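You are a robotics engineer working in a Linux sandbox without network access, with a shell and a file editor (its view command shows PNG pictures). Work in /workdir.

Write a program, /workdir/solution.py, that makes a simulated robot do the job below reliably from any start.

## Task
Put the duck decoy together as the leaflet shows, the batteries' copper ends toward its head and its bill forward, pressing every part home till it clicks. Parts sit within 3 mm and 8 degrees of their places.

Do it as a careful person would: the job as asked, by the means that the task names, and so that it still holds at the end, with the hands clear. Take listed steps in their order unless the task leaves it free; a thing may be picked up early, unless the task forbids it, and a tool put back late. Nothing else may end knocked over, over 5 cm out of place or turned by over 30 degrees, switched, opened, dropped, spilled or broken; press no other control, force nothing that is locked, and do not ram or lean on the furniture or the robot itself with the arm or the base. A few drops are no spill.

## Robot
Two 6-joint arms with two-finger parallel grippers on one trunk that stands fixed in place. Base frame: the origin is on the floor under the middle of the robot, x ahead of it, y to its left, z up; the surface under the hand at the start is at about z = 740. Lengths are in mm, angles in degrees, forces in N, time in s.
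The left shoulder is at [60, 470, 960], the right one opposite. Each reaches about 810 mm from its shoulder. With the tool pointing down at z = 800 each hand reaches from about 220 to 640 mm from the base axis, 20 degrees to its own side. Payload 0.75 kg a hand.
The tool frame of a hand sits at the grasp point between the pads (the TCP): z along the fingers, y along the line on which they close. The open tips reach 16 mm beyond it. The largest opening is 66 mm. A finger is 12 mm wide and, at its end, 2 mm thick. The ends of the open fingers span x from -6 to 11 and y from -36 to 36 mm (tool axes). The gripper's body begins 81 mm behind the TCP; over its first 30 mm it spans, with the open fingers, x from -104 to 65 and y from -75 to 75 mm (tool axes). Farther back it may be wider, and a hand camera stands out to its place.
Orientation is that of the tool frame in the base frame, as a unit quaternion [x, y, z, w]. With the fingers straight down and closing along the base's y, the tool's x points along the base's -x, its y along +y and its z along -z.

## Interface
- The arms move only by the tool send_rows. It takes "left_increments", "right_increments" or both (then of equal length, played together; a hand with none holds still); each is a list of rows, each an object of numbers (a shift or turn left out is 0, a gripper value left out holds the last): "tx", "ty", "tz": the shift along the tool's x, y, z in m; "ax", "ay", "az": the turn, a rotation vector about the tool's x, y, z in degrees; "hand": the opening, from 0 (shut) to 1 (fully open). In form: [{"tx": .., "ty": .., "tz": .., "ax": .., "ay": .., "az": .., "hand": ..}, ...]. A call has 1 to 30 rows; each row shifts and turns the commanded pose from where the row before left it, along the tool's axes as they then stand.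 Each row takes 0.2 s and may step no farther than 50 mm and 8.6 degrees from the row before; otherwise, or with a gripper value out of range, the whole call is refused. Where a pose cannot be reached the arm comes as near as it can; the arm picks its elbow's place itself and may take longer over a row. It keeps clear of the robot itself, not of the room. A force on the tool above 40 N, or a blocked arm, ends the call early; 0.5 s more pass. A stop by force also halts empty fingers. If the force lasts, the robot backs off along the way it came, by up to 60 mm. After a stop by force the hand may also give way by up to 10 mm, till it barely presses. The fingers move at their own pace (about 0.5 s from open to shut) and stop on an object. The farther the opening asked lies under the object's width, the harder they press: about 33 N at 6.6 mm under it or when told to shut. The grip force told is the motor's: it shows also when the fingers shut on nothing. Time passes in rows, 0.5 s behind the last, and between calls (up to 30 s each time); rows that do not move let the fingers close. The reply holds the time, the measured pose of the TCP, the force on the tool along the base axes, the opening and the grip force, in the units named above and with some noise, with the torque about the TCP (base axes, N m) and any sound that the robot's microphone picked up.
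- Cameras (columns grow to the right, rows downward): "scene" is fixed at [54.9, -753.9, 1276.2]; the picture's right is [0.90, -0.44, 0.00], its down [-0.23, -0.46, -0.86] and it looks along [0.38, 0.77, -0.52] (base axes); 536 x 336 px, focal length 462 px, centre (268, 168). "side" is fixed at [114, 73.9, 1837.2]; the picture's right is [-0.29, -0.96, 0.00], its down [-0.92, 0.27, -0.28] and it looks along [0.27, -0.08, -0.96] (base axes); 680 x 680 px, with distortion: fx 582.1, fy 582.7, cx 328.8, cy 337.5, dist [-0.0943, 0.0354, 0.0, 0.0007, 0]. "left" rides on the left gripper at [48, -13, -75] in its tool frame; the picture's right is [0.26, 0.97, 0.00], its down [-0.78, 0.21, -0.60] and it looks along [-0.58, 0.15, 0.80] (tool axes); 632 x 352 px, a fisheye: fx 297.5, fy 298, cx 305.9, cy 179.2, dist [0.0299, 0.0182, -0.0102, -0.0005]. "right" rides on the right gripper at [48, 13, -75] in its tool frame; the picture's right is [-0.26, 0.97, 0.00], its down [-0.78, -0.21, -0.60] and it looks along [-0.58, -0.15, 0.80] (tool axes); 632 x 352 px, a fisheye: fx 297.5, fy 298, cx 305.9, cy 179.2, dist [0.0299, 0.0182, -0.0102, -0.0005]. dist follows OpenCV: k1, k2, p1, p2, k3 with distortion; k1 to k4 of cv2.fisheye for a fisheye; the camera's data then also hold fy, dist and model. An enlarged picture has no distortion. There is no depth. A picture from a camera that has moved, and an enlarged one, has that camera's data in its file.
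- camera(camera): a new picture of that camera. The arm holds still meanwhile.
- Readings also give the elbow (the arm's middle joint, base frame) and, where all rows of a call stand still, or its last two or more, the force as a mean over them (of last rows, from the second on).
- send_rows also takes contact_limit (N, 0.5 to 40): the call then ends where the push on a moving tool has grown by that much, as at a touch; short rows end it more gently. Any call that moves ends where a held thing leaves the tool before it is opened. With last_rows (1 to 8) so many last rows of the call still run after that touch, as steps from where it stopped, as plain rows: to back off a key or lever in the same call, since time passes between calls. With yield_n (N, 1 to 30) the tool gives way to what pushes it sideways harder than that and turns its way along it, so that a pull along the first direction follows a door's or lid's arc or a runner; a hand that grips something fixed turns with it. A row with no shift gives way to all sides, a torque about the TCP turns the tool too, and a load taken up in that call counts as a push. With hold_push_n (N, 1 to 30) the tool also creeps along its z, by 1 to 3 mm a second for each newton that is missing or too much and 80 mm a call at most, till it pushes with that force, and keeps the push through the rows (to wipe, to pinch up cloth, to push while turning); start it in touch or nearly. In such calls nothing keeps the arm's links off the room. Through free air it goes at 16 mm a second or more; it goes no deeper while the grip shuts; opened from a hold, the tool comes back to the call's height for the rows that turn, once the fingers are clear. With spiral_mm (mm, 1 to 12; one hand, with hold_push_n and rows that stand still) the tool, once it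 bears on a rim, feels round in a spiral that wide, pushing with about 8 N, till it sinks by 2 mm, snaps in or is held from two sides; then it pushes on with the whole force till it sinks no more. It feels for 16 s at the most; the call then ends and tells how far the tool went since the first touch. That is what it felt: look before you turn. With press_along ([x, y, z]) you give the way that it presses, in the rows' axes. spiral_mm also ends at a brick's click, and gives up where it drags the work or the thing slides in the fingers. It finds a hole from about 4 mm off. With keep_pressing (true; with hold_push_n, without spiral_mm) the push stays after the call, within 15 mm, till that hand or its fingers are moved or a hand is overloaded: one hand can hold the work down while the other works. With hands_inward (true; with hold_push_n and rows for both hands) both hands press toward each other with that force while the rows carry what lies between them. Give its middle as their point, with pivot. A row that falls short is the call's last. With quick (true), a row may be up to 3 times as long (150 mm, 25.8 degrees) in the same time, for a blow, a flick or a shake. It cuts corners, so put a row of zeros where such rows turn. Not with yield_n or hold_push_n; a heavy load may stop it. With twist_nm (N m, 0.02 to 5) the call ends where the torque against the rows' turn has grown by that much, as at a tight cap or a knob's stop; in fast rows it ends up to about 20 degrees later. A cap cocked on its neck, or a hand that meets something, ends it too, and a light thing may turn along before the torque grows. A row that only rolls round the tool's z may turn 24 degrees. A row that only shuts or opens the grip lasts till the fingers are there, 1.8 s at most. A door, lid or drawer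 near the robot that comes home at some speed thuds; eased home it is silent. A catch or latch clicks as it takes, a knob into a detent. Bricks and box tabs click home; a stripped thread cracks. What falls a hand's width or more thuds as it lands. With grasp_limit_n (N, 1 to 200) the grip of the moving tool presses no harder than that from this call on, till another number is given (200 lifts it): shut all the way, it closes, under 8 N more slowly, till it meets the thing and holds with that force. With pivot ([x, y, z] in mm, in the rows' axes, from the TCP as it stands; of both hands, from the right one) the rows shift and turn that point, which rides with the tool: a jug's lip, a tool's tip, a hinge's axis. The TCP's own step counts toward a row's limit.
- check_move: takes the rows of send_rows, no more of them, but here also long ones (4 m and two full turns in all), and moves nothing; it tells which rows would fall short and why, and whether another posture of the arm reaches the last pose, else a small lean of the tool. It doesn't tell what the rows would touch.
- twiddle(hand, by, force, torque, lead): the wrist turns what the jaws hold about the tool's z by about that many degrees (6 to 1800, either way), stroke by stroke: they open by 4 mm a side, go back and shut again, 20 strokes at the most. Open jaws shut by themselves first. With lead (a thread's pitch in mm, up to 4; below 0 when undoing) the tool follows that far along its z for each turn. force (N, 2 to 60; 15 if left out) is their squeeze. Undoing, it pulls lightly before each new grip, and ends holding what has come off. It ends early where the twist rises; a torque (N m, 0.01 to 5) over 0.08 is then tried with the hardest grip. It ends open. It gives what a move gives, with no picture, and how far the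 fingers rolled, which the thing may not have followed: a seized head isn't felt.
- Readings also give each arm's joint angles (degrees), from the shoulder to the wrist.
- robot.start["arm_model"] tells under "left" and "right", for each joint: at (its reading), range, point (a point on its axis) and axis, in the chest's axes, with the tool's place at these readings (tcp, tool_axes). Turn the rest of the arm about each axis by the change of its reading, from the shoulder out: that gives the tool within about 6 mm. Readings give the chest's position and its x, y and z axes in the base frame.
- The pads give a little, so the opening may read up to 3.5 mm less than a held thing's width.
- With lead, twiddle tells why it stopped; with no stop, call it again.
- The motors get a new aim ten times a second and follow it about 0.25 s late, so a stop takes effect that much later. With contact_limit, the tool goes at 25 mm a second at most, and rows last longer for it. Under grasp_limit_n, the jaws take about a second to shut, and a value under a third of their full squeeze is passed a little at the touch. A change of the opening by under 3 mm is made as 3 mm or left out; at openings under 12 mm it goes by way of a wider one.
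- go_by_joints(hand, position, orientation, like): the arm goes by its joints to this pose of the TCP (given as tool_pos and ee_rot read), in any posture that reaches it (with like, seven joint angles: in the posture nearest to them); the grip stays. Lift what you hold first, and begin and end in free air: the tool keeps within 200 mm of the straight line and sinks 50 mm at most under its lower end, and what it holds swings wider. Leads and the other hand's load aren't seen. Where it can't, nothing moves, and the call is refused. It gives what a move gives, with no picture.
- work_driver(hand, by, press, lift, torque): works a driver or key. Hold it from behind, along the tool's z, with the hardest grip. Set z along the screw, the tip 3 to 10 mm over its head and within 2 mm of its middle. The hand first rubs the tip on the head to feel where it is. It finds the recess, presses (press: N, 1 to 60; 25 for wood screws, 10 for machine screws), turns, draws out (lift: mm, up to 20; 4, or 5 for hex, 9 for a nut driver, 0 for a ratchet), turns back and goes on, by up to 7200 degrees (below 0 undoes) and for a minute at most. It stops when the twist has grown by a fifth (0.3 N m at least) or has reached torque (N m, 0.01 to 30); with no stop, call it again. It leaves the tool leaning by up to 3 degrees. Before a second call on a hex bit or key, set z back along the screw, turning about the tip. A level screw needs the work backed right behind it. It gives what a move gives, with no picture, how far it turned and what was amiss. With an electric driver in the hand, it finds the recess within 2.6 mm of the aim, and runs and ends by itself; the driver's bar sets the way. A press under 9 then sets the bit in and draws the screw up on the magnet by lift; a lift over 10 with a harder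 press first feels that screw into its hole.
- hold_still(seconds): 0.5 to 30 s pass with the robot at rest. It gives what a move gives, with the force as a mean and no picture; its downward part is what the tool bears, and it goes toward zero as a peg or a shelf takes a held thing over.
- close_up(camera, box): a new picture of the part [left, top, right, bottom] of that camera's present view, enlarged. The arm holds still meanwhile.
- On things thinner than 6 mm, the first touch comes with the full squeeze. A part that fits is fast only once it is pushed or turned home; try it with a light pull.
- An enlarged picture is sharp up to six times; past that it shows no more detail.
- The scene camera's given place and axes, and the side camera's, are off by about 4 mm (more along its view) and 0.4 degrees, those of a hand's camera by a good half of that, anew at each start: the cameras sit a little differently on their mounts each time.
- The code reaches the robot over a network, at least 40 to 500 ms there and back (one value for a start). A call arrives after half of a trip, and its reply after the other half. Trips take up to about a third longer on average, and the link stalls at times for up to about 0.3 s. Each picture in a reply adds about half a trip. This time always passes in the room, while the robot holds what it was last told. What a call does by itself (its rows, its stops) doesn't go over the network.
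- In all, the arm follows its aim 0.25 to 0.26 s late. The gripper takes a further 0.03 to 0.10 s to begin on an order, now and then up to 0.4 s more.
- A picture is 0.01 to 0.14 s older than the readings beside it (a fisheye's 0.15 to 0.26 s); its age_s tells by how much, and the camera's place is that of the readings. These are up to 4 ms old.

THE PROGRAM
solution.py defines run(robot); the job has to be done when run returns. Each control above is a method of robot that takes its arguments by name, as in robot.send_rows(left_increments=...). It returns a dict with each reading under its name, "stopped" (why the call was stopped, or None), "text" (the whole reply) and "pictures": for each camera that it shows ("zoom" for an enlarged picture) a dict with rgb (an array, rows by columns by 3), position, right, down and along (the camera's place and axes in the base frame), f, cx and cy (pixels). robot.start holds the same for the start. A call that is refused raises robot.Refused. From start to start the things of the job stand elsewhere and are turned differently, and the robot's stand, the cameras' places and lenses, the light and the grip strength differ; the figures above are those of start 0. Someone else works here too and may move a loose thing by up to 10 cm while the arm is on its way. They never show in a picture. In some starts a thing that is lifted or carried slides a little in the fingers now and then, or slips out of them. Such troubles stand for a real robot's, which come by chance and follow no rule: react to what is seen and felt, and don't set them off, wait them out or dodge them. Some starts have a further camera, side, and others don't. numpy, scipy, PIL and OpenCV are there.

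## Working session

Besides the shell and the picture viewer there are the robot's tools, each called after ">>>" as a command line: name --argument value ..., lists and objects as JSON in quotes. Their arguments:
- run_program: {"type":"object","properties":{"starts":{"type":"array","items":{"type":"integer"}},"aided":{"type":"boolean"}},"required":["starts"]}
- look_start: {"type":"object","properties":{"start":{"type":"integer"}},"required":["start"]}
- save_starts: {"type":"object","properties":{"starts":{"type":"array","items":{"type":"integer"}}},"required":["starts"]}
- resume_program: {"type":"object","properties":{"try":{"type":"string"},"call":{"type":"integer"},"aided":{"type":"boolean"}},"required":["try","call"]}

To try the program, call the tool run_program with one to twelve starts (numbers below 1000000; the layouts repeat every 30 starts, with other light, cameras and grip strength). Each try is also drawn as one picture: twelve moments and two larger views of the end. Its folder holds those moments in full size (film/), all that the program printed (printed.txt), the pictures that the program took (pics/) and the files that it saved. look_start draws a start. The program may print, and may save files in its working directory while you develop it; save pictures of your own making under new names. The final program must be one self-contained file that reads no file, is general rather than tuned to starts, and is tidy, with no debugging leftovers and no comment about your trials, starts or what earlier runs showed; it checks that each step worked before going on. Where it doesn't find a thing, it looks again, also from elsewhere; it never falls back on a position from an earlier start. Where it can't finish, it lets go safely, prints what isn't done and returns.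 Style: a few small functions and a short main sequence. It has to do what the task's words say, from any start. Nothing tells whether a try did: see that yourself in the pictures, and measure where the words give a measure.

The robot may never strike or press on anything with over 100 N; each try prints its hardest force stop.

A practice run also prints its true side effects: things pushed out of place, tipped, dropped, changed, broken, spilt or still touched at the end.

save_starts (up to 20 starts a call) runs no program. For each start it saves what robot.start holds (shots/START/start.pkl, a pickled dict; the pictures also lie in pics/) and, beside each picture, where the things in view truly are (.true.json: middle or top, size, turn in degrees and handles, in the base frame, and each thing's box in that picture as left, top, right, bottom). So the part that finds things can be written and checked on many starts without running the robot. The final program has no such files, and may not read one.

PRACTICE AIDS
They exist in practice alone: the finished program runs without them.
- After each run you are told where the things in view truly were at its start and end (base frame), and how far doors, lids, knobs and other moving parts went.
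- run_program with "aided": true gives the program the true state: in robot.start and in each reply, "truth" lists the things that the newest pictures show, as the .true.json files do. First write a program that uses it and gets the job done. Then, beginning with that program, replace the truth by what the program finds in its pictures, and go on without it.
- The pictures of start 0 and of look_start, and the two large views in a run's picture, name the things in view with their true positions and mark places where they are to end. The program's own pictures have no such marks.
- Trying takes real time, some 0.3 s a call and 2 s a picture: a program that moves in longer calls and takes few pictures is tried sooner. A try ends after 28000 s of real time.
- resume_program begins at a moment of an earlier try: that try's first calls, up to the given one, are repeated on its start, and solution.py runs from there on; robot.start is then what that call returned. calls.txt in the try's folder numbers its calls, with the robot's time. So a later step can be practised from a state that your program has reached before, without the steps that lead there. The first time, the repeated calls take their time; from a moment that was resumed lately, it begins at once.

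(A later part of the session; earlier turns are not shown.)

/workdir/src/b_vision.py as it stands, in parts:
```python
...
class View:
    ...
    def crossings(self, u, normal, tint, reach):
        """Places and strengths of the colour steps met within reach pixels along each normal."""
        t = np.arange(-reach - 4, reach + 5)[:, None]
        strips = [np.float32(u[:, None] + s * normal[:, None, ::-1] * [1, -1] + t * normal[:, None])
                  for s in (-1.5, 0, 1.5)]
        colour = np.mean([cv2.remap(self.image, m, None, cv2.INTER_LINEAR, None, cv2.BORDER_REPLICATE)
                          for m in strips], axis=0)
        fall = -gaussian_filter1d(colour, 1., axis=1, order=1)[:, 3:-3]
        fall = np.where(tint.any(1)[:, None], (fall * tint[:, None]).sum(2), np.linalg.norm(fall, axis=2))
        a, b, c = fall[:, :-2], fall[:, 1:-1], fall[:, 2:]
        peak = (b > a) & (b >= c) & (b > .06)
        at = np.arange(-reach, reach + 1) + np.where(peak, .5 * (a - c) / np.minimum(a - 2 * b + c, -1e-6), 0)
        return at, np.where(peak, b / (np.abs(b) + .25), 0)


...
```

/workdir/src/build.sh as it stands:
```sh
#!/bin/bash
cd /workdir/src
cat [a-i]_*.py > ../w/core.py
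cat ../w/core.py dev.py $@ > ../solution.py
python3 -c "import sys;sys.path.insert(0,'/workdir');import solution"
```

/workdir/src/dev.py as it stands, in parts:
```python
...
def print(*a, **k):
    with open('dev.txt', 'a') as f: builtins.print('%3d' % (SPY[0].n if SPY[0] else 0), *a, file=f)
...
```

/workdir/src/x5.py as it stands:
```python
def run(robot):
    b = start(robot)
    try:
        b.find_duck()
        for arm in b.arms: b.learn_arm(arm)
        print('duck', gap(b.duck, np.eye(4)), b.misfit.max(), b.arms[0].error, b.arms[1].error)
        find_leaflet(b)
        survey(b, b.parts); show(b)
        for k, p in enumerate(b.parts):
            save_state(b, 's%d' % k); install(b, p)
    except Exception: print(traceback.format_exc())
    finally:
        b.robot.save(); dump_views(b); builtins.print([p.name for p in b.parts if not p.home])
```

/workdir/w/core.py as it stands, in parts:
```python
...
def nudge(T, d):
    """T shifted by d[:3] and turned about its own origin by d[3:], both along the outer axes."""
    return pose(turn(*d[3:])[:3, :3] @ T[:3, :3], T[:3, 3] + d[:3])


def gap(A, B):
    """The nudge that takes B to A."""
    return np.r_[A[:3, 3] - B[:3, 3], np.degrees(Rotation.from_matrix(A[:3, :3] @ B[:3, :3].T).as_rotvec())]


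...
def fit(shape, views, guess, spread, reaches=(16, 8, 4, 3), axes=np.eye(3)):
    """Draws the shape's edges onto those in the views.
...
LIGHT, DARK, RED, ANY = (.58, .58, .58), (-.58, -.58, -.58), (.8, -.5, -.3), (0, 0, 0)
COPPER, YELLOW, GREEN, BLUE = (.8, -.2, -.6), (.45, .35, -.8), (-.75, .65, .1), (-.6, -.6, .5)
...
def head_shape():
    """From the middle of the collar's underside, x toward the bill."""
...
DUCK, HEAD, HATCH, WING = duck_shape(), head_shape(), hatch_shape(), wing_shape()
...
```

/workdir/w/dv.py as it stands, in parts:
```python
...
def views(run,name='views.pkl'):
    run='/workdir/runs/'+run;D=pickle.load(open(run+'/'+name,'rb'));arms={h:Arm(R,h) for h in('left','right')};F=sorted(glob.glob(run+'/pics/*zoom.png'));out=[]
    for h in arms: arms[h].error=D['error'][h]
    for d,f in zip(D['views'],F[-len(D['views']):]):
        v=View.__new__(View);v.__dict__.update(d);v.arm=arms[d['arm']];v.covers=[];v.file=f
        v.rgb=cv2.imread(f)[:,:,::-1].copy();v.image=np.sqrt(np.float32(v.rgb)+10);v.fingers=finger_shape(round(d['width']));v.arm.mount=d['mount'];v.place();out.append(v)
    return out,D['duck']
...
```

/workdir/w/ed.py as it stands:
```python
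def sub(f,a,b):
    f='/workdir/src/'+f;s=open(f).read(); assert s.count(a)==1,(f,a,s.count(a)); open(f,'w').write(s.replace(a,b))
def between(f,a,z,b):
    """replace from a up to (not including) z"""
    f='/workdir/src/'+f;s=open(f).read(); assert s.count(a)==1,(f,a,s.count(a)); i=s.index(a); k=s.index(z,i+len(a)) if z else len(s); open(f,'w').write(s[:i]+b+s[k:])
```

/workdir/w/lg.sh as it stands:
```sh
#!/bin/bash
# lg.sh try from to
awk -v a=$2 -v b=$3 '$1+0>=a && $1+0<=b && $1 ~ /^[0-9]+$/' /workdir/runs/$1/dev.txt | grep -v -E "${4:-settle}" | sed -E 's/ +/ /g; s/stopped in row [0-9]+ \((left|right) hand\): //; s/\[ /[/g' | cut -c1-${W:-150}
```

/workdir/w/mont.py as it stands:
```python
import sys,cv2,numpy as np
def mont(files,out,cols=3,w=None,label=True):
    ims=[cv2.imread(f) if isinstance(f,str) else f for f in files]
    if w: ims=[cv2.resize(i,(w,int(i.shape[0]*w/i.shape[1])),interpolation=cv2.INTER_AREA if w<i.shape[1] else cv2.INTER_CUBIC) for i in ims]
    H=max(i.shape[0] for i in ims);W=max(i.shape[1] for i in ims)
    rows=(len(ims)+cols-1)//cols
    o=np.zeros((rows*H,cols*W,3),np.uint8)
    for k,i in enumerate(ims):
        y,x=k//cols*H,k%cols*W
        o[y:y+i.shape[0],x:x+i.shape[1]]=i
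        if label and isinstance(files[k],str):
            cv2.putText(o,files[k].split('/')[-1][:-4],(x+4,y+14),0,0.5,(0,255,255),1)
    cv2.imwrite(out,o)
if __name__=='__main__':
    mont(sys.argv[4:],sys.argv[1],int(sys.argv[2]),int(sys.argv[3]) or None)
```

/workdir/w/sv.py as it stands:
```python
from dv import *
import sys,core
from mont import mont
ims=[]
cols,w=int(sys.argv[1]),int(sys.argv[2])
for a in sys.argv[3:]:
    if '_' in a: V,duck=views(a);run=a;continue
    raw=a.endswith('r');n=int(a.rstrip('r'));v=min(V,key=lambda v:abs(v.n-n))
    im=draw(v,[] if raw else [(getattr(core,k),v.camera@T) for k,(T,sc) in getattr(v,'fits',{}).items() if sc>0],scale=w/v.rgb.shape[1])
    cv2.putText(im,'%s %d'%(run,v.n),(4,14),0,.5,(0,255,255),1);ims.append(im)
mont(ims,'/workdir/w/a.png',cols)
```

>>> run_program --starts '[4,1]'

```text
start 4: the program ran to its end; ended at 721 s after 326 calls; force stops 0; side effects: none; picture: runs/027_start4/film.png
truly, at the start (base frame, mm): decoy battery middle [404.0, -386.0, 753.0], turned -72.0 degrees; decoy battery middle [658.0, -395.0, 753.0], turned 173.0 degrees; remote receiver middle [459.0, 99.0, 747.0], turned -11.0 degrees; battery hatch middle [442.0, 298.0, 752.0], turned 59.0 degrees; duck head middle [506.0, -373.0, 756.0], turned 133.0 degrees; decoy wing middle [316.0, 190.0, 759.0], turned 0.0 degrees; decoy wing middle [316.0, -300.0, 759.0], turned 180.0 degrees; scrap tray middle [423.0, 583.0, 755.0], turned -90.0 degrees; brown fuse middle [323.0, -665.0, 762.0], turned 0.0 degrees; yellow fuse middle [363.0, -665.0, 762.0], turned 0.0 degrees; green fuse middle [403.0, -665.0, 762.0], turned 0.0 degrees; orange fuse middle [443.0, -665.0, 762.0], turned 0.0 degrees; chipped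 propeller middle [688.0, 515.0, 757.0], turned -90.0 degrees; red fuse middle [483.0, -665.0, 762.0], turned 0.0 degrees; white fuse middle [523.0, -665.0, 762.0], turned 0.0 degrees; blue fuse middle [563.0, -665.0, 762.0], turned 0.0 degrees
truly, at the end (base frame, mm): decoy battery middle [411.0, -55.0, 849.0], turned 0.0 degrees; decoy battery middle [463.0, -55.0, 849.0], turned 0.0 degrees; remote receiver middle [366.0, -55.0, 844.0], turned 180.0 degrees; battery hatch middle [423.0, -55.0, 873.0], turned -180.0 degrees; duck head middle [554.0, -55.0, 892.0], turned 1.0 degrees; decoy wing middle [460.0, 127.0, 824.0], turned 0.0 degrees; decoy wing middle [460.0, -237.0, 824.0], turned 0.0 degrees; duck decoy leaflet middle [703.0, 9.0, 873.0], turned -85.0 degrees; scrap tray middle [423.0, 583.0, 755.0], turned -90.0 degrees
[]

start 1: the program ran to its end; ended at 829 s after 336 calls; force stops 0; side effects: none; picture: runs/027_start1/film.png
truly, at the start (base frame, mm): decoy battery middle [378.0, -117.0, 753.0], turned 44.0 degrees; decoy battery middle [670.0, -229.0, 753.0], turned -86.0 degrees; remote receiver middle [372.0, 288.0, 747.0], turned 45.0 degrees; battery hatch middle [512.0, 514.0, 752.0], turned -64.0 degrees; duck head middle [513.0, -221.0, 758.0], turned -58.0 degrees; decoy wing middle [266.0, 390.0, 759.0], turned 0.0 degrees; decoy wing middle [266.0, -100.0, 759.0], turned -180.0 degrees; duck decoy leaflet middle [662.0, 152.0, 873.0], turned -92.0 degrees; yellow fuse middle [313.0, -465.0, 762.0], turned 0.0 degrees; green fuse middle [353.0, -465.0, 762.0], turned 0.0 degrees; brown fuse middle [273.0, -465.0, 762.0], turned 0.0 degrees; orange fuse middle [393.0, -465.0, 762.0], turned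 0.0 degrees; red fuse middle [433.0, -465.0, 762.0], turned 0.0 degrees
truly, at the end (base frame, mm): decoy battery middle [413.0, 145.0, 849.0], turned 0.0 degrees; remote receiver middle [316.0, 145.0, 844.0], turned 0.0 degrees; battery hatch middle [373.0, 145.0, 873.0], turned -180.0 degrees; duck head middle [504.0, 145.0, 891.0], turned 0.0 degrees; decoy wing middle [410.0, 327.0, 824.0], turned 0.0 degrees; decoy wing middle [410.0, -37.0, 824.0], turned 0.0 degrees; duck decoy leaflet middle [662.0, 152.0, 873.0], turned -92.0 degrees; scrap tray middle [373.0, 783.0, 755.0], turned -90.0 degrees
[]
```

```bash
cd /workdir; W=175 w/lg.sh 027_start4 58 330 "settle|above|duck |STATE|in [0-9]" | sed -E 's/ slid .*//' | cut -c1-150
```

```text
 58 near [38.2 153.5 -118.8 -121.7 12.4 121.4] 0.99 159
 58 battery [233.5 -344. -113.3 1.1 0.5 172.2]
 58 battery [-22.2 -331.3 -114. -1. 0.1 -72.6]
 58 receiver [38.2 153.5 -118.8 -121.7 12.4 121.4]
 58 hatch [22.6 352.6 -120.1 0.7 0.2 -120.5]
 58 head [79.9 -354.1 -107.8 39.2 91.5 106.1]
 58 wing [-106.1 135.4 -111.4 2.7 1. -0.3]
 58 wing [-109.4 -133.3 -114.3 -3.8 -5.1 -179.9]
 58 battery 26 R26[0. 0.3 -0.9] R26[0. -0. -1.] [655.7 -402.8 752. ]
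 62 look battery [-0.9 2. 2. -2.9 0.2 0.7] 0.97 226
 65 at grasp [0.6 -1.5 1.3 -0.2 -0. -0.2] [-5.1 0.3 0.9]
 66 width 25.1 26 [1. -0.7 0.9 -0.1 -0.3 -0.1] [-1.5 -1.1 4.9]
 68 in hand [-0.7 -0.4 -0.1 -0.9 -0.2 -0.8] 1.00 103
 68 battery 4 held R26[-0. 0. -1.] [462.2 -59.2 848.7]
 70 in hand [0. 0.1 -0. 0. 0.1 -0.2] 0.76 102
 78 ** snap None []
 78 press 8 [-0.4 1.1 0.6 0.1 0.1 -0.2] F [-3.2 -2.6 4.6] 25.1 True
 79 press 2.6666666666666665 [-0.4 1.2 0.6 -0.1 0.2 -0.1] F [-3. -1.6 3.7] 25.1 True
 82 look battery [-0.1 0.2 0.4 -0.1 -0.4 -0.5] 0.78 223
 82 battery 7 R26[-0. -0. -1.] R26[0. -0. -1.] [400. -390. 751.3]
 86 look battery [0.1 0.6 0.6 1.8 -0.6 -0. ] 0.95 259
 90 at grasp [-0.7 -0.5 0.7 -0.1 0.4 0.1] [0.6 -0.3 1.6]
 91 width 25.1 26 [-0.2 -0.6 0.4 0.1 0.2 0.2] [-0.8 -1.1 9.4]
 93 in hand [0.3 -0.4 -0.9 -0.3 -1.1 -0.1] 1.00 123
 93 battery 4 held R26[-0. -0. -1.] [410.4 -58.6 848.7]
 95 in hand [0.1 -0.3 -0.2 -0. -0. 0.1] 0.60 124
 99 ** snap None []
 99 press 8 [0.5 0.3 -2.2 0. -0.1 0.1] F [2.7 4. 16.6] 25.1 True
100 press 2.6666666666666665 [0.6 0.2 -2. 0. -0.1 0.1] F [-0.1 -0.1 10.9] 25.1 True
103 look battery [-0.3 0.5 0.2 -0.9 -6.1 0.3] 0.73 255
103 receiver 22 L25[0. 0. -1.] R26[0.9 0.2 -0.4] R26[-0.3 0. -1. ] [460.4 94.8 746.5]
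107 look receiver [-0.5 -1. 1.3 1.8 -2.8 -0.6] 0.83 176
111 at grasp [-1.2 1.6 -0.4 0.3 0.3 0.3] [-2. 2.1 0.4]
112 width 23.9 25 [-0.2 0.9 -1.3 0.1 0. 0.3] [-1.1 0. 4.6]
114 in hand [-2. -0.5 1.7 -0.1 0.7 0.3] 0.94 48
114 receiver 21 held R26[0.9 0.3 -0.4] R26[-0.3 0. -1. ] [384.4 -81. 963. ]
116 in hand [0.5 0.2 -0.4 -0.2 0.9 -0.3] 0.91 46
119 look receiver [-0.4 1.3 -3.5 -1.6 0.7 -1.2] 0.97 154
121 at grasp [-0.1 0.1 0.1 0.3 0.1 0.1] [-1.4 -3.7 0.1]
122 width 24.9 26 [0.4 0.9 -0.3 0.4 0.3 0. ] [-2.5 -5.2 -0.4]
125 in hand [-1.2 -0.4 3. -0.2 0.2 -0.3] 1.00 76
125 receiver 3 held R26[-0.3 0. -1. ] [365.4 -58.1 843.8]
129 in hand [0.2 -0. -0.2 -0. 0.1 0. ] 0.96 76
132 ** None it sank and bears again, or is held fro [[-3.6, 1.2, -9.2]]
132 felt [-2. 1.7 -1.3 0.8 -0.7 -0.3] F [-1.2 -2. 5.1] 24.9 False
133 press 8 [-2. 1.4 -1.1 0.2 -0.6 -0.1] F [-1.3 -1.1 1.2] 24.9 False
134 press 14 [-2.1 1.3 -1.3 0.2 -0.6 -0.1] F [0. 1.1 5.7] 24.9 False
135 press 20 [-2.1 1.3 -1.5 0.2 -0.6 -0.1] F [0.1 1.8 11.6] 24.9 False
136 press 6.666666666666667 [-2.4 1.4 -1.2 0.1 -0.4 0. ] F [-2.2 -3.6 0.8] 24.9 False
138 poke 0.68507448292715 ('right', array([-0.3, 0. , -1. ]))
143 look receiver [0.1 -1.6 -0.5 -3.3 3.8 0.7] 0.96 164
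146 at grasp [0.6 -0.2 3.4 0.3 -0.3 -0.1] [-0.4 0.2 0. ]
147 press 8 [-0.7 0.7 -1.2 0.2 0. 0.3] F [2.3 4.4 14. ] 0.0 False
148 ** snap None []
148 press 14 [-0.7 0.4 -2. 0.2 0. 0.1] F [3.9 4.9 18.5] 0.0 True
149 press 4.666666666666667 [-0.8 0.4 -1.9 0.2 0. 0.1] F [-1.3 -0.8 8.9] 0.0 True
151 look receiver [0.1 1.1 1.7 1.4 0.3 -1.2] 0.86 214
151 hatch 2 L47[-0.4 0.3 -0.9] L47[-0. -0.5 -0.9] [444.8 293.9 745.2]
155 look hatch [-1. 0.1 -0.2 -0.5 0.3 -0.3] 0.95 622
159 at grasp [1.6 -0. 2.7 -0.1 0. 0. ] [5. -2.1 -1.5]
160 width 46.9 47 [1.6 0.2 2.7 -0. -0.1 -0. ] [4.4 -2.7 -0.4]
162 in hand [0. -0.7 0.4 0.2 0.3 -0.1] 0.97 468
162 hatch 1 held L48[-0. -0.5 -0.9] [422.2 -58.7 865.3]
164 in hand [-0. -0.3 -0. -0.3 -0.2 -0. ] 0.97 474
167 ** None it sank and bears again, or is held from [[-0.2, -0.4, -5.6]]
167 felt [0.4 0.1 -1.1 -0.1 -0.2 -0. ] F [2.1 -2.9 3. ] 46.9 False
168 press 8 [0.5 0.1 -1.2 -0.3 -0.4 0.1] F [3.5 -4.3 7.9] 46.9 False
169 press 14 [0.3 0.2 -1.2 -0.4 -0.7 0. ] F [4.8 -5.1 8.9] 46.9 False
170 press 20 [0. 0.7 -1.4 -0.6 -1. 0.1] F [11.9 -15.3 12. ] 46.9 False
171 press 6.666666666666667 [0. 0.8 -0.7 -0.4 -1.1 -0.1] F [1.2 -3.6 -1.6] 46.9 False
173 poke 0.0 ('right', array([0., -0., -1.]))
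178 look hatch [0.2 -0.5 1.4 -0.6 0.8 -0. ] 0.97 480
183 at grasp [0.1 2.1 3.7 0.5 -0. -0.2] [1.7 3.6 12.6]
184 press 8 [-0.3 0.5 -0.1 0.2 0.1 0. ] F [-1.4 -2.3 12.1] 0.0 False
185 press 14 [-0.4 0.6 -0.2 0.3 0.1 -0.1] F [2.2 0. 18.2] 0.0 False
186 press 20 [-0.6 0.5 -0.3 0.3 0.1 -0.1] F [4.3 3.4 21.9] 0.0 False
187 ** snap None []
187 press 26 [-0.6 0.2 -1.1 0.5 0.1 -0.1] F [2.7 1.6 24.1] 0.0 True
188 press 8.666666666666666 [-0.8 0.2 -1. 0.3 0.1 -0.1] F [-2.1 -3.7 9. ] 0.0 True
190 look hatch [-0.2 0.1 -0.3 -0.9 -0.2 -0. ] 0.96 521
190 head 17 R17[0.7 -0.3 -0.7] L35[-0.5 -0.8 -0.3] L35[0.7 -0.4 -0.6] [502.1 -412.9 757.5]
194 look head [0.7 0.3 1.1 -7.8 -12.8 -1.1] 0.72 183
194 head 18 R17[0.7 -0.3 -0.7] L35[0.3 -0.2 -0.9] L35[0.7 -0.4 -0.6] [502.8 -412.6 758.6]
197 look head [0.1 -0.2 -0.1 -0.5 -0.6 -0.1] 0.76 186
201 at grasp [-2.4 4. 0.1 0.4 0.3 0.1] [-10.8 -1.2 9.9]
202 width 12.5 17 [-1.1 3.1 -1. 0.6 0.2 0.2] [-5. -1.1 5.6]
204 in hand [0.4 -0.1 -0.3 0.8 0. 1.5] 0.96 23
204 head 16 held L35[-0.2 -0.9 -0.4] L35[0.7 -0.4 -0.6] [358.3 -73.4 958.3]
206 in hand [0.2 -0.2 -0.1 0.1 0.1 0.1] 1.00 22
209 look head [1.2 0.3 2.5 -0.8 -0. -1.6] 0.65 270
215 at grasp [-0.9 0.4 -3.7 0.4 -0.4 -0.2] [-3.2 3.1 0.7]
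216 width 34.6 35 [-0.4 0.1 -3.7 0.4 -0.3 -0.1] [-1.5 3.1 0.5]
219 in hand [-3. -1. -1.6 0.9 0.4 -0.8] 0.58 161
219 head 2 held L36[0.7 -0.4 -0.6] [529.2 -59.9 867.1]
223 in hand [-0.1 -0.1 0.1 -0. -0.1 0. ] 0.63 155
229 press 8 [-1.2 0.6 5.4 -0. -0.4 -0.5] F [4.2 -4.4 13. ] 34.4 False
230 press 14 [-1.1 0.7 5.4 -0.1 -0.4 -0.5] F [3.7 -4.3 12.9] 34.4 False
231 press 20 [-1.3 0.9 5.1 -0.1 -0.3 -0.4] F [7.9 -9.6 16.7] 34.4 False
232 press 6.666666666666667 [-1.2 0.7 4.5 0.3 -0. -0.1] F [-2. 3.9 7.6] 34.4 False
234 poke 0.0 ('right', array([0.5, -0. , -0.9]))
239 look head [1.1 -0.4 0.5 1.1 0.2 2. ] 0.65 285
244 at grasp [0. 0.5 1.5 0.4 -0.1 0. ] [-4. -5. 0.6]
245 press 8 [2. -0.3 -0.6 0.1 -0.6 0.2] F [3.6 4.8 14.8] 0.0 False
246 press 14 [1.6 -0.6 -0.9 0.1 -0.4 0.1] F [1.2 0.7 15.7] 0.0 False
247 press 20 [-2.1 -2.7 -3.1 -0.2 0.4 -0.4] F [2.3 2.8 17.3] 0.0 False
248 ** snap None []
248 press 26 [-0.6 -1.3 -4.8 -0. -0.2 -0. ] F [1.8 2.2 26.6] 0.0 True
249 press 8.666666666666666 [-0.4 -0.9 -4.4 0. -0.3 0.1] F [-2.5 -1.2 11.8] 0.0 True
251 look head [-0.8 0.4 1.7 2.2 -1.5 1.7] 0.67 284
251 wing 3 L15[-0. -0.2 -1. ] L15[-0. -0.3 -1. ] [316.1 76.7 753.9]
255 look wing [-0.3 0.2 4.3 -2.4 -0.2 0. ] 0.98 191
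259 at grasp [1.7 -1.4 2. -0.4 -0.2 0.1] [-1. 1.9 1.8]
260 width 14.8 15 [1.5 -2.4 2.2 -0.6 -0. 0.1] [-1.2 1.2 1.9]
262 in hand [-1.4 -0.9 -1.5 0.3 0.1 -0.8] 1.00 60
262 wing 1 held L16[-0. -0.3 -1. ] [460.2 13.2 823.5]
264 in hand [0. -0. -0. 0. 0. 0.] 0.95 63
270 press 8 [0.6 2.7 -0.5 0.4 -0.2 -0.1] F [-0.8 9.4 4.1] 14.8 False
271 press 14 [0.6 2.5 -0.4 0.2 -0.1 -0.1] F [-1.7 14.2 4.2] 14.8 False
272 ** snap None []
272 press 20 [0.4 1.6 -0.3 0.1 -0.2 -0.1] F [-6.9 22.8 2.4] 14.8 True
273 press 6.666666666666667 [0.5 1.7 -0.3 0.1 -0.2 -0.1] F [-2.2 9.4 7.3] 14.8 True
276 look wing [-0.4 -0.6 -0.1 -0. 0.4 -0.4] 0.99 149
276 wing 31 R15[-0. -0.1 -1. ] L4[-0.3 -0.7 -0.6] R15[0.6 -0.1 -0.8] R15[0. 0.3 -1. ] [312.8 -192.1 751. ]
280 look wing [1.4 -1.2 6.3 2.7 -2. -0.4] 0.99 159
282 at grasp [-0.1 0.4 0.1 0.1 -0.2 0.6] [-0.9 -1. 1.1]
283 width 14.6 15 [-0. 0.6 -0.1 0.1 -0. 0.4] [-1.1 -2.5 1. ]
285 in hand [0.8 -0.4 -1.1 1.4 0.3 -0.1] 1.00 52
285 wing 28 held L4[-0.4 -0.9 -0.4] R15[0.7 0.4 -0.7] R15[0. 0.3 -1. ] [398.8 -102.6 939.9]
288 in hand [0.2 0. -0.4 0.5 0.1 -0.3] 0.92 52
291 look wing [0.3 -0.5 0.1 -0.4 2.6 -0. ] 0.90 202
293 at grasp [-1.5 1.1 -0.9 0. 0. -0.1] [-3.6 2.8 0.7]
294 width 1.9 4 [-1.4 1.1 -0.9 0. -0.1 -0.2] [-3.8 3.3 0.9]
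297 in hand [-0.8 0.2 0.5 0.4 -0.1 -0.6] 0.93 227
297 wing 14 held R15[-0.1 0.2 -1. ] R15[0. 0.3 -1. ] [334.4 -184.2 897.4]
301 in hand [-0.7 -0.3 -0.9 -0.1 -0.3 0.2] 0.98 228
304 look wing [-2.5 2.8 -0.5 -0.5 -0.1 -0.4] 0.99 106
306 at grasp [0.5 -0.1 0. -0.1 -0. 0. ] [0.7 1.3 1.6]
307 width 14.8 15 [0.5 0.1 -1.1 -0.1 -0.1 -0.2] [2.4 1. 3.2]
310 in hand [-1.5 -0.2 2. 1.5 -0.2 0. ] 1.00 51
310 wing 1 held R16[0. 0.3 -1. ] [458.6 -131.5 823.5]
315 in hand [-0. -0.1 0.1 -0. 0.1 -0. ] 0.98 51
319 ** None it sank and bears again, or is held fro [[-0.2, 15.5, 0.3]]
319 felt [-0.6 1.1 0.3 -5.5 0.4 -1.5] F [0.3 -1.5 6.3] 14.8 False
320 press 8 [-0. 1. -0.6 -0.8 -0.2 0.2] F [-8.3 -14.1 9.1] 14.8 False
321 press 14 [-0.1 1.1 -0.6 -0.8 -0.2 0.2] F [-8.5 -17. 6.1] 14.8 False
322 ** snap None []
322 press 20 [-0.6 2.2 -0. -0.5 -0.1 0.2] F [-11.5 -22.3 -1.2] 14.8 True
323 press 6.666666666666667 [-0.5 2. -0. -0.5 -0.1 0.2] F [-8.5 -11.2 1.1] 14.8 True
326 look wing [-0.1 0.8 0.4 -0.2 -1.1 0.5] 1.00 104
326 calls 326 real 587 s robot 720.7
```

```bash
cd /workdir/w; python3 sv.py 4 330 027_start4 194 197 204 209 219 223 239 251 119 125 291 304
```

```text
(no output)
```

View /workdir/w/a.png

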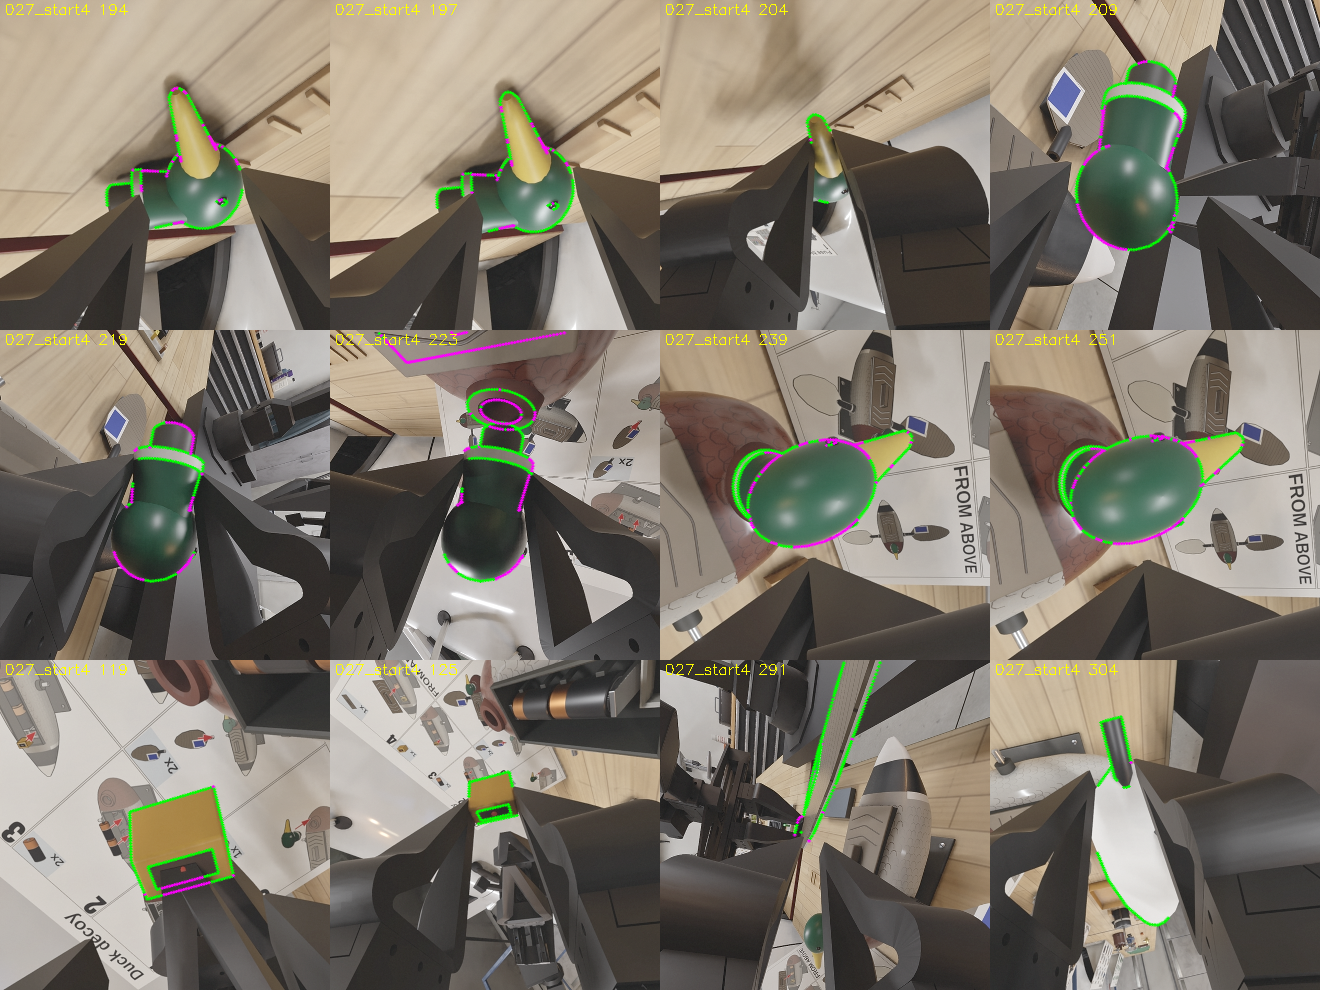

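```bash
cd /workdir/w; cat > t14.py <<'E'
from dv import *
import core,copy
def variant(t):
    H=head_shape()
    for s in H.solids:
        if s.tint==GREEN: s.tint=t
    return H
Hs=[HEAD,variant(ANY)]
rng=np.random.default_rng(0)
R_=[]
for run in ['027_start4','027_start1','026_start15','026_start22','026_start7','026_start10','026_start29']:
    V,duck=views(run)
    for v in V:
        if 'HEAD' in v.fits and v.fits['HEAD'][1]>0:
            T=v.camera@v.fits['HEAD'][0]
            if np.linalg.norm(T[:3,3]-v.eye)>230: continue
            v.covers=[(DUCK,duck)];row=[]
            for H in Hs:
                ms=[fit(H,[v],nudge(T,rng.normal(size=6)*[1.5,1.5,1.5,2,2,2]),[4,4,4,5,5,5]) for _ in range(6)]
                g=np.array([gap(m.pose,T) for m in ms]);row+=[np.mean([m.share for m in ms]),np.linalg.norm(g.std(0)[:3]),np.linalg.norm(g.std(0)[3:]),np.linalg.norm(g.mean(0)[:3]),np.linalg.norm(g.mean(0)[3:])]
            R_.append(row)
R_=np.array(R_);print(len(R_));print(np.percentile(R_,[10,50,90],axis=0))
E
python3 t14.py
```

```text
52
[[0.59 0.   0.01 0.01 0.01 0.73 0.01 0.01 0.11 0.14]
 [0.72 0.02 0.03 0.06 0.08 0.79 0.03 0.06 0.46 0.78]
 [0.85 0.74 1.74 1.46 1.32 0.89 1.81 2.32 1.36 2.06]]
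```

```bash
cd /workdir/w; cat > e6.py <<'E'
from ed import *
sub('b_vision.py','''        fall = np.where(tint.any(1)[:, None], (fall * tint[:, None]).sum(2), np.linalg.norm(fall, axis=2))
''','''        fall = (fall * tint[:, None]).sum(2) + np.linalg.norm(fall, axis=2) * (1 - np.linalg.norm(tint, axis=1))[:, None]
''')
E
python3 e6.py; (cd ../src; ./build.sh x5.py); sed -i 's/Hs=\[HEAD,variant(ANY)\]/Hs=[variant(tuple(np.multiply(GREEN,k))) for k in (.6,.35)]/' t14.py; python3 t14.py; cat hm.py | head -40
```

```text
52
[[0.7  0.   0.01 0.09 0.1  0.71 0.01 0.01 0.12 0.12]
 [0.79 0.02 0.04 0.36 0.56 0.78 0.03 0.05 0.37 0.69]
 [0.91 1.33 2.03 1.62 1.84 0.9  1.69 2.22 1.3  2.06]]
from dv import *
from scipy.sparse import lil_matrix
ball = np.vstack([ring(0, (np.sin(a), 0, 0), np.cos(a), n=48) for a in np.radians(np.arange(-87, 88, 6))])
names='a b c cx cz tilt b0y b0z b0h b1y b1z b1h b1x b2x n0 n1 col colh st stl ex ey ez er'.split()
p0=np.array([31.2,20.3,22.7,6.2,40.2,0,12.3,11.1,39.4,4.4,3.9,28.1,70.8,73.8,17.5,14.5,18.3,5,10.9,14,18,18.4,47,3])
def pts(p):
    a,b,c,cx,cz,tilt,b0y,b0z,b0h,b1y,b1z,b1h,b1x,b2x,n0,n1,col,colh,st,stl,ex,ey,ez,er=p
    return [carry(shift(cx,0,cz)@turn(y=tilt),ball*[a,b,c]),np.vstack([ring(0,(26,0,b0h),b0y,b0z),ring(0,(b1x,0,b1h),b1y,b1z),ring(0,(b2x,0,b1h-.5),2.1)]),
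      np.r_[ring(2,(0,0,colh),n0,n=48),ring(2,(0,0,32),n1,n=48)],np.r_[ring(2,(0,0,0),col,n=48),ring(2,(0,0,colh),col,n=48)],np.r_[rod(2,(0,0,0),(-stl,0),st),ring(2,(0,0,-stl-2),st-2)],
      ball[::5]*er+[ex,ey,ez],ball[::5]*er+[ex,-ey,ez]]
TN=[GREEN,YELLOW,GREEN,LIGHT,DARK,DARK,DARK]
VS=[]
for run in ['025_start0','025_start14','025_start22','025_start2']:
    V,duck=views(run)
    for v in V:
        if 'HEAD' in v.fits and v.fits['HEAD'][1]>12 and not(run=='025_start0' and v.n>226):
            v.inward=inv(v.camera);VS.append([v,v.camera@v.fits['HEAD'][0],run])
print(len(VS));p=p0
for it in range(3):
    P=pts(p);S=[Solid(x,t) for x,t in zip(P,TN)];whole=Shape(S);data=[]
    for i,(v,T,run) in enumerate(VS):
        sc=v.f/np.linalg.norm(T[:3,3]-v.eye)
        for k,s in enumerate(S):
            X,n,t=Shape([s]).edges(v,T,8)
            if not len(X): continue
            ok=~whole.hides(T,v.eye,carry(T,X),.2);X,n,t=X[ok],n[ok],t[ok]
            if not len(X): continue
            u=v.pixels(carry(T,X));at,st=v.crossings(u,n,t,8);w=st*np.exp(-.5*(at/max(2,sc*.8))**2);ok=w.max(1)>.3
            if ok.any(): data.append((i,k,(u+n*at[np.arange(len(u)),w.argmax(1)][:,None])[ok],n[ok],sc))
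    def res(x):
        P=pts(x[:len(p0)]);out=[]
        for i,k,u,n,sc in data:
            v,T,_=VS[i];T=nudge(T,x[len(p0)+6*i:][:6]);out.append(((u*n).sum(1)-(n@v.pixels(carry(T,P[k])).T).max(1))/max(sc,3))
        return np.r_[np.concatenate(out),(x[:len(p0)]-p0)*.05,(x[len(p0)+0:])*.01,(x[16]-18.3)*3]
    N=sum(len(d[2]) for d in data);x0=np.r_[p,np.zeros(6*len(VS))];Sp=lil_matrix((N+len(x0)+1,len(x0)));Sp[:N,:len(p0)]=1;r=0
    for i,k,u,n,sc in data: Sp[r:r+len(u),len(p0)+6*i:len(p0)+6*i+6]=1;r+=len(u)
    for j in range(len(x0)): Sp[N+j,j]=1
    Sp[-1,16]=1
    R_=least_squares(res,x0,jac_sparsity=Sp,loss='soft_l1',f_scale=.15,max_nfev=12,x_scale='jac');p=R_.x[:len(p0)]
    for i,V in enumerate(VS): V[1]=nudge(V[1],R_.x[len(p0)+6*i:][:6])
```

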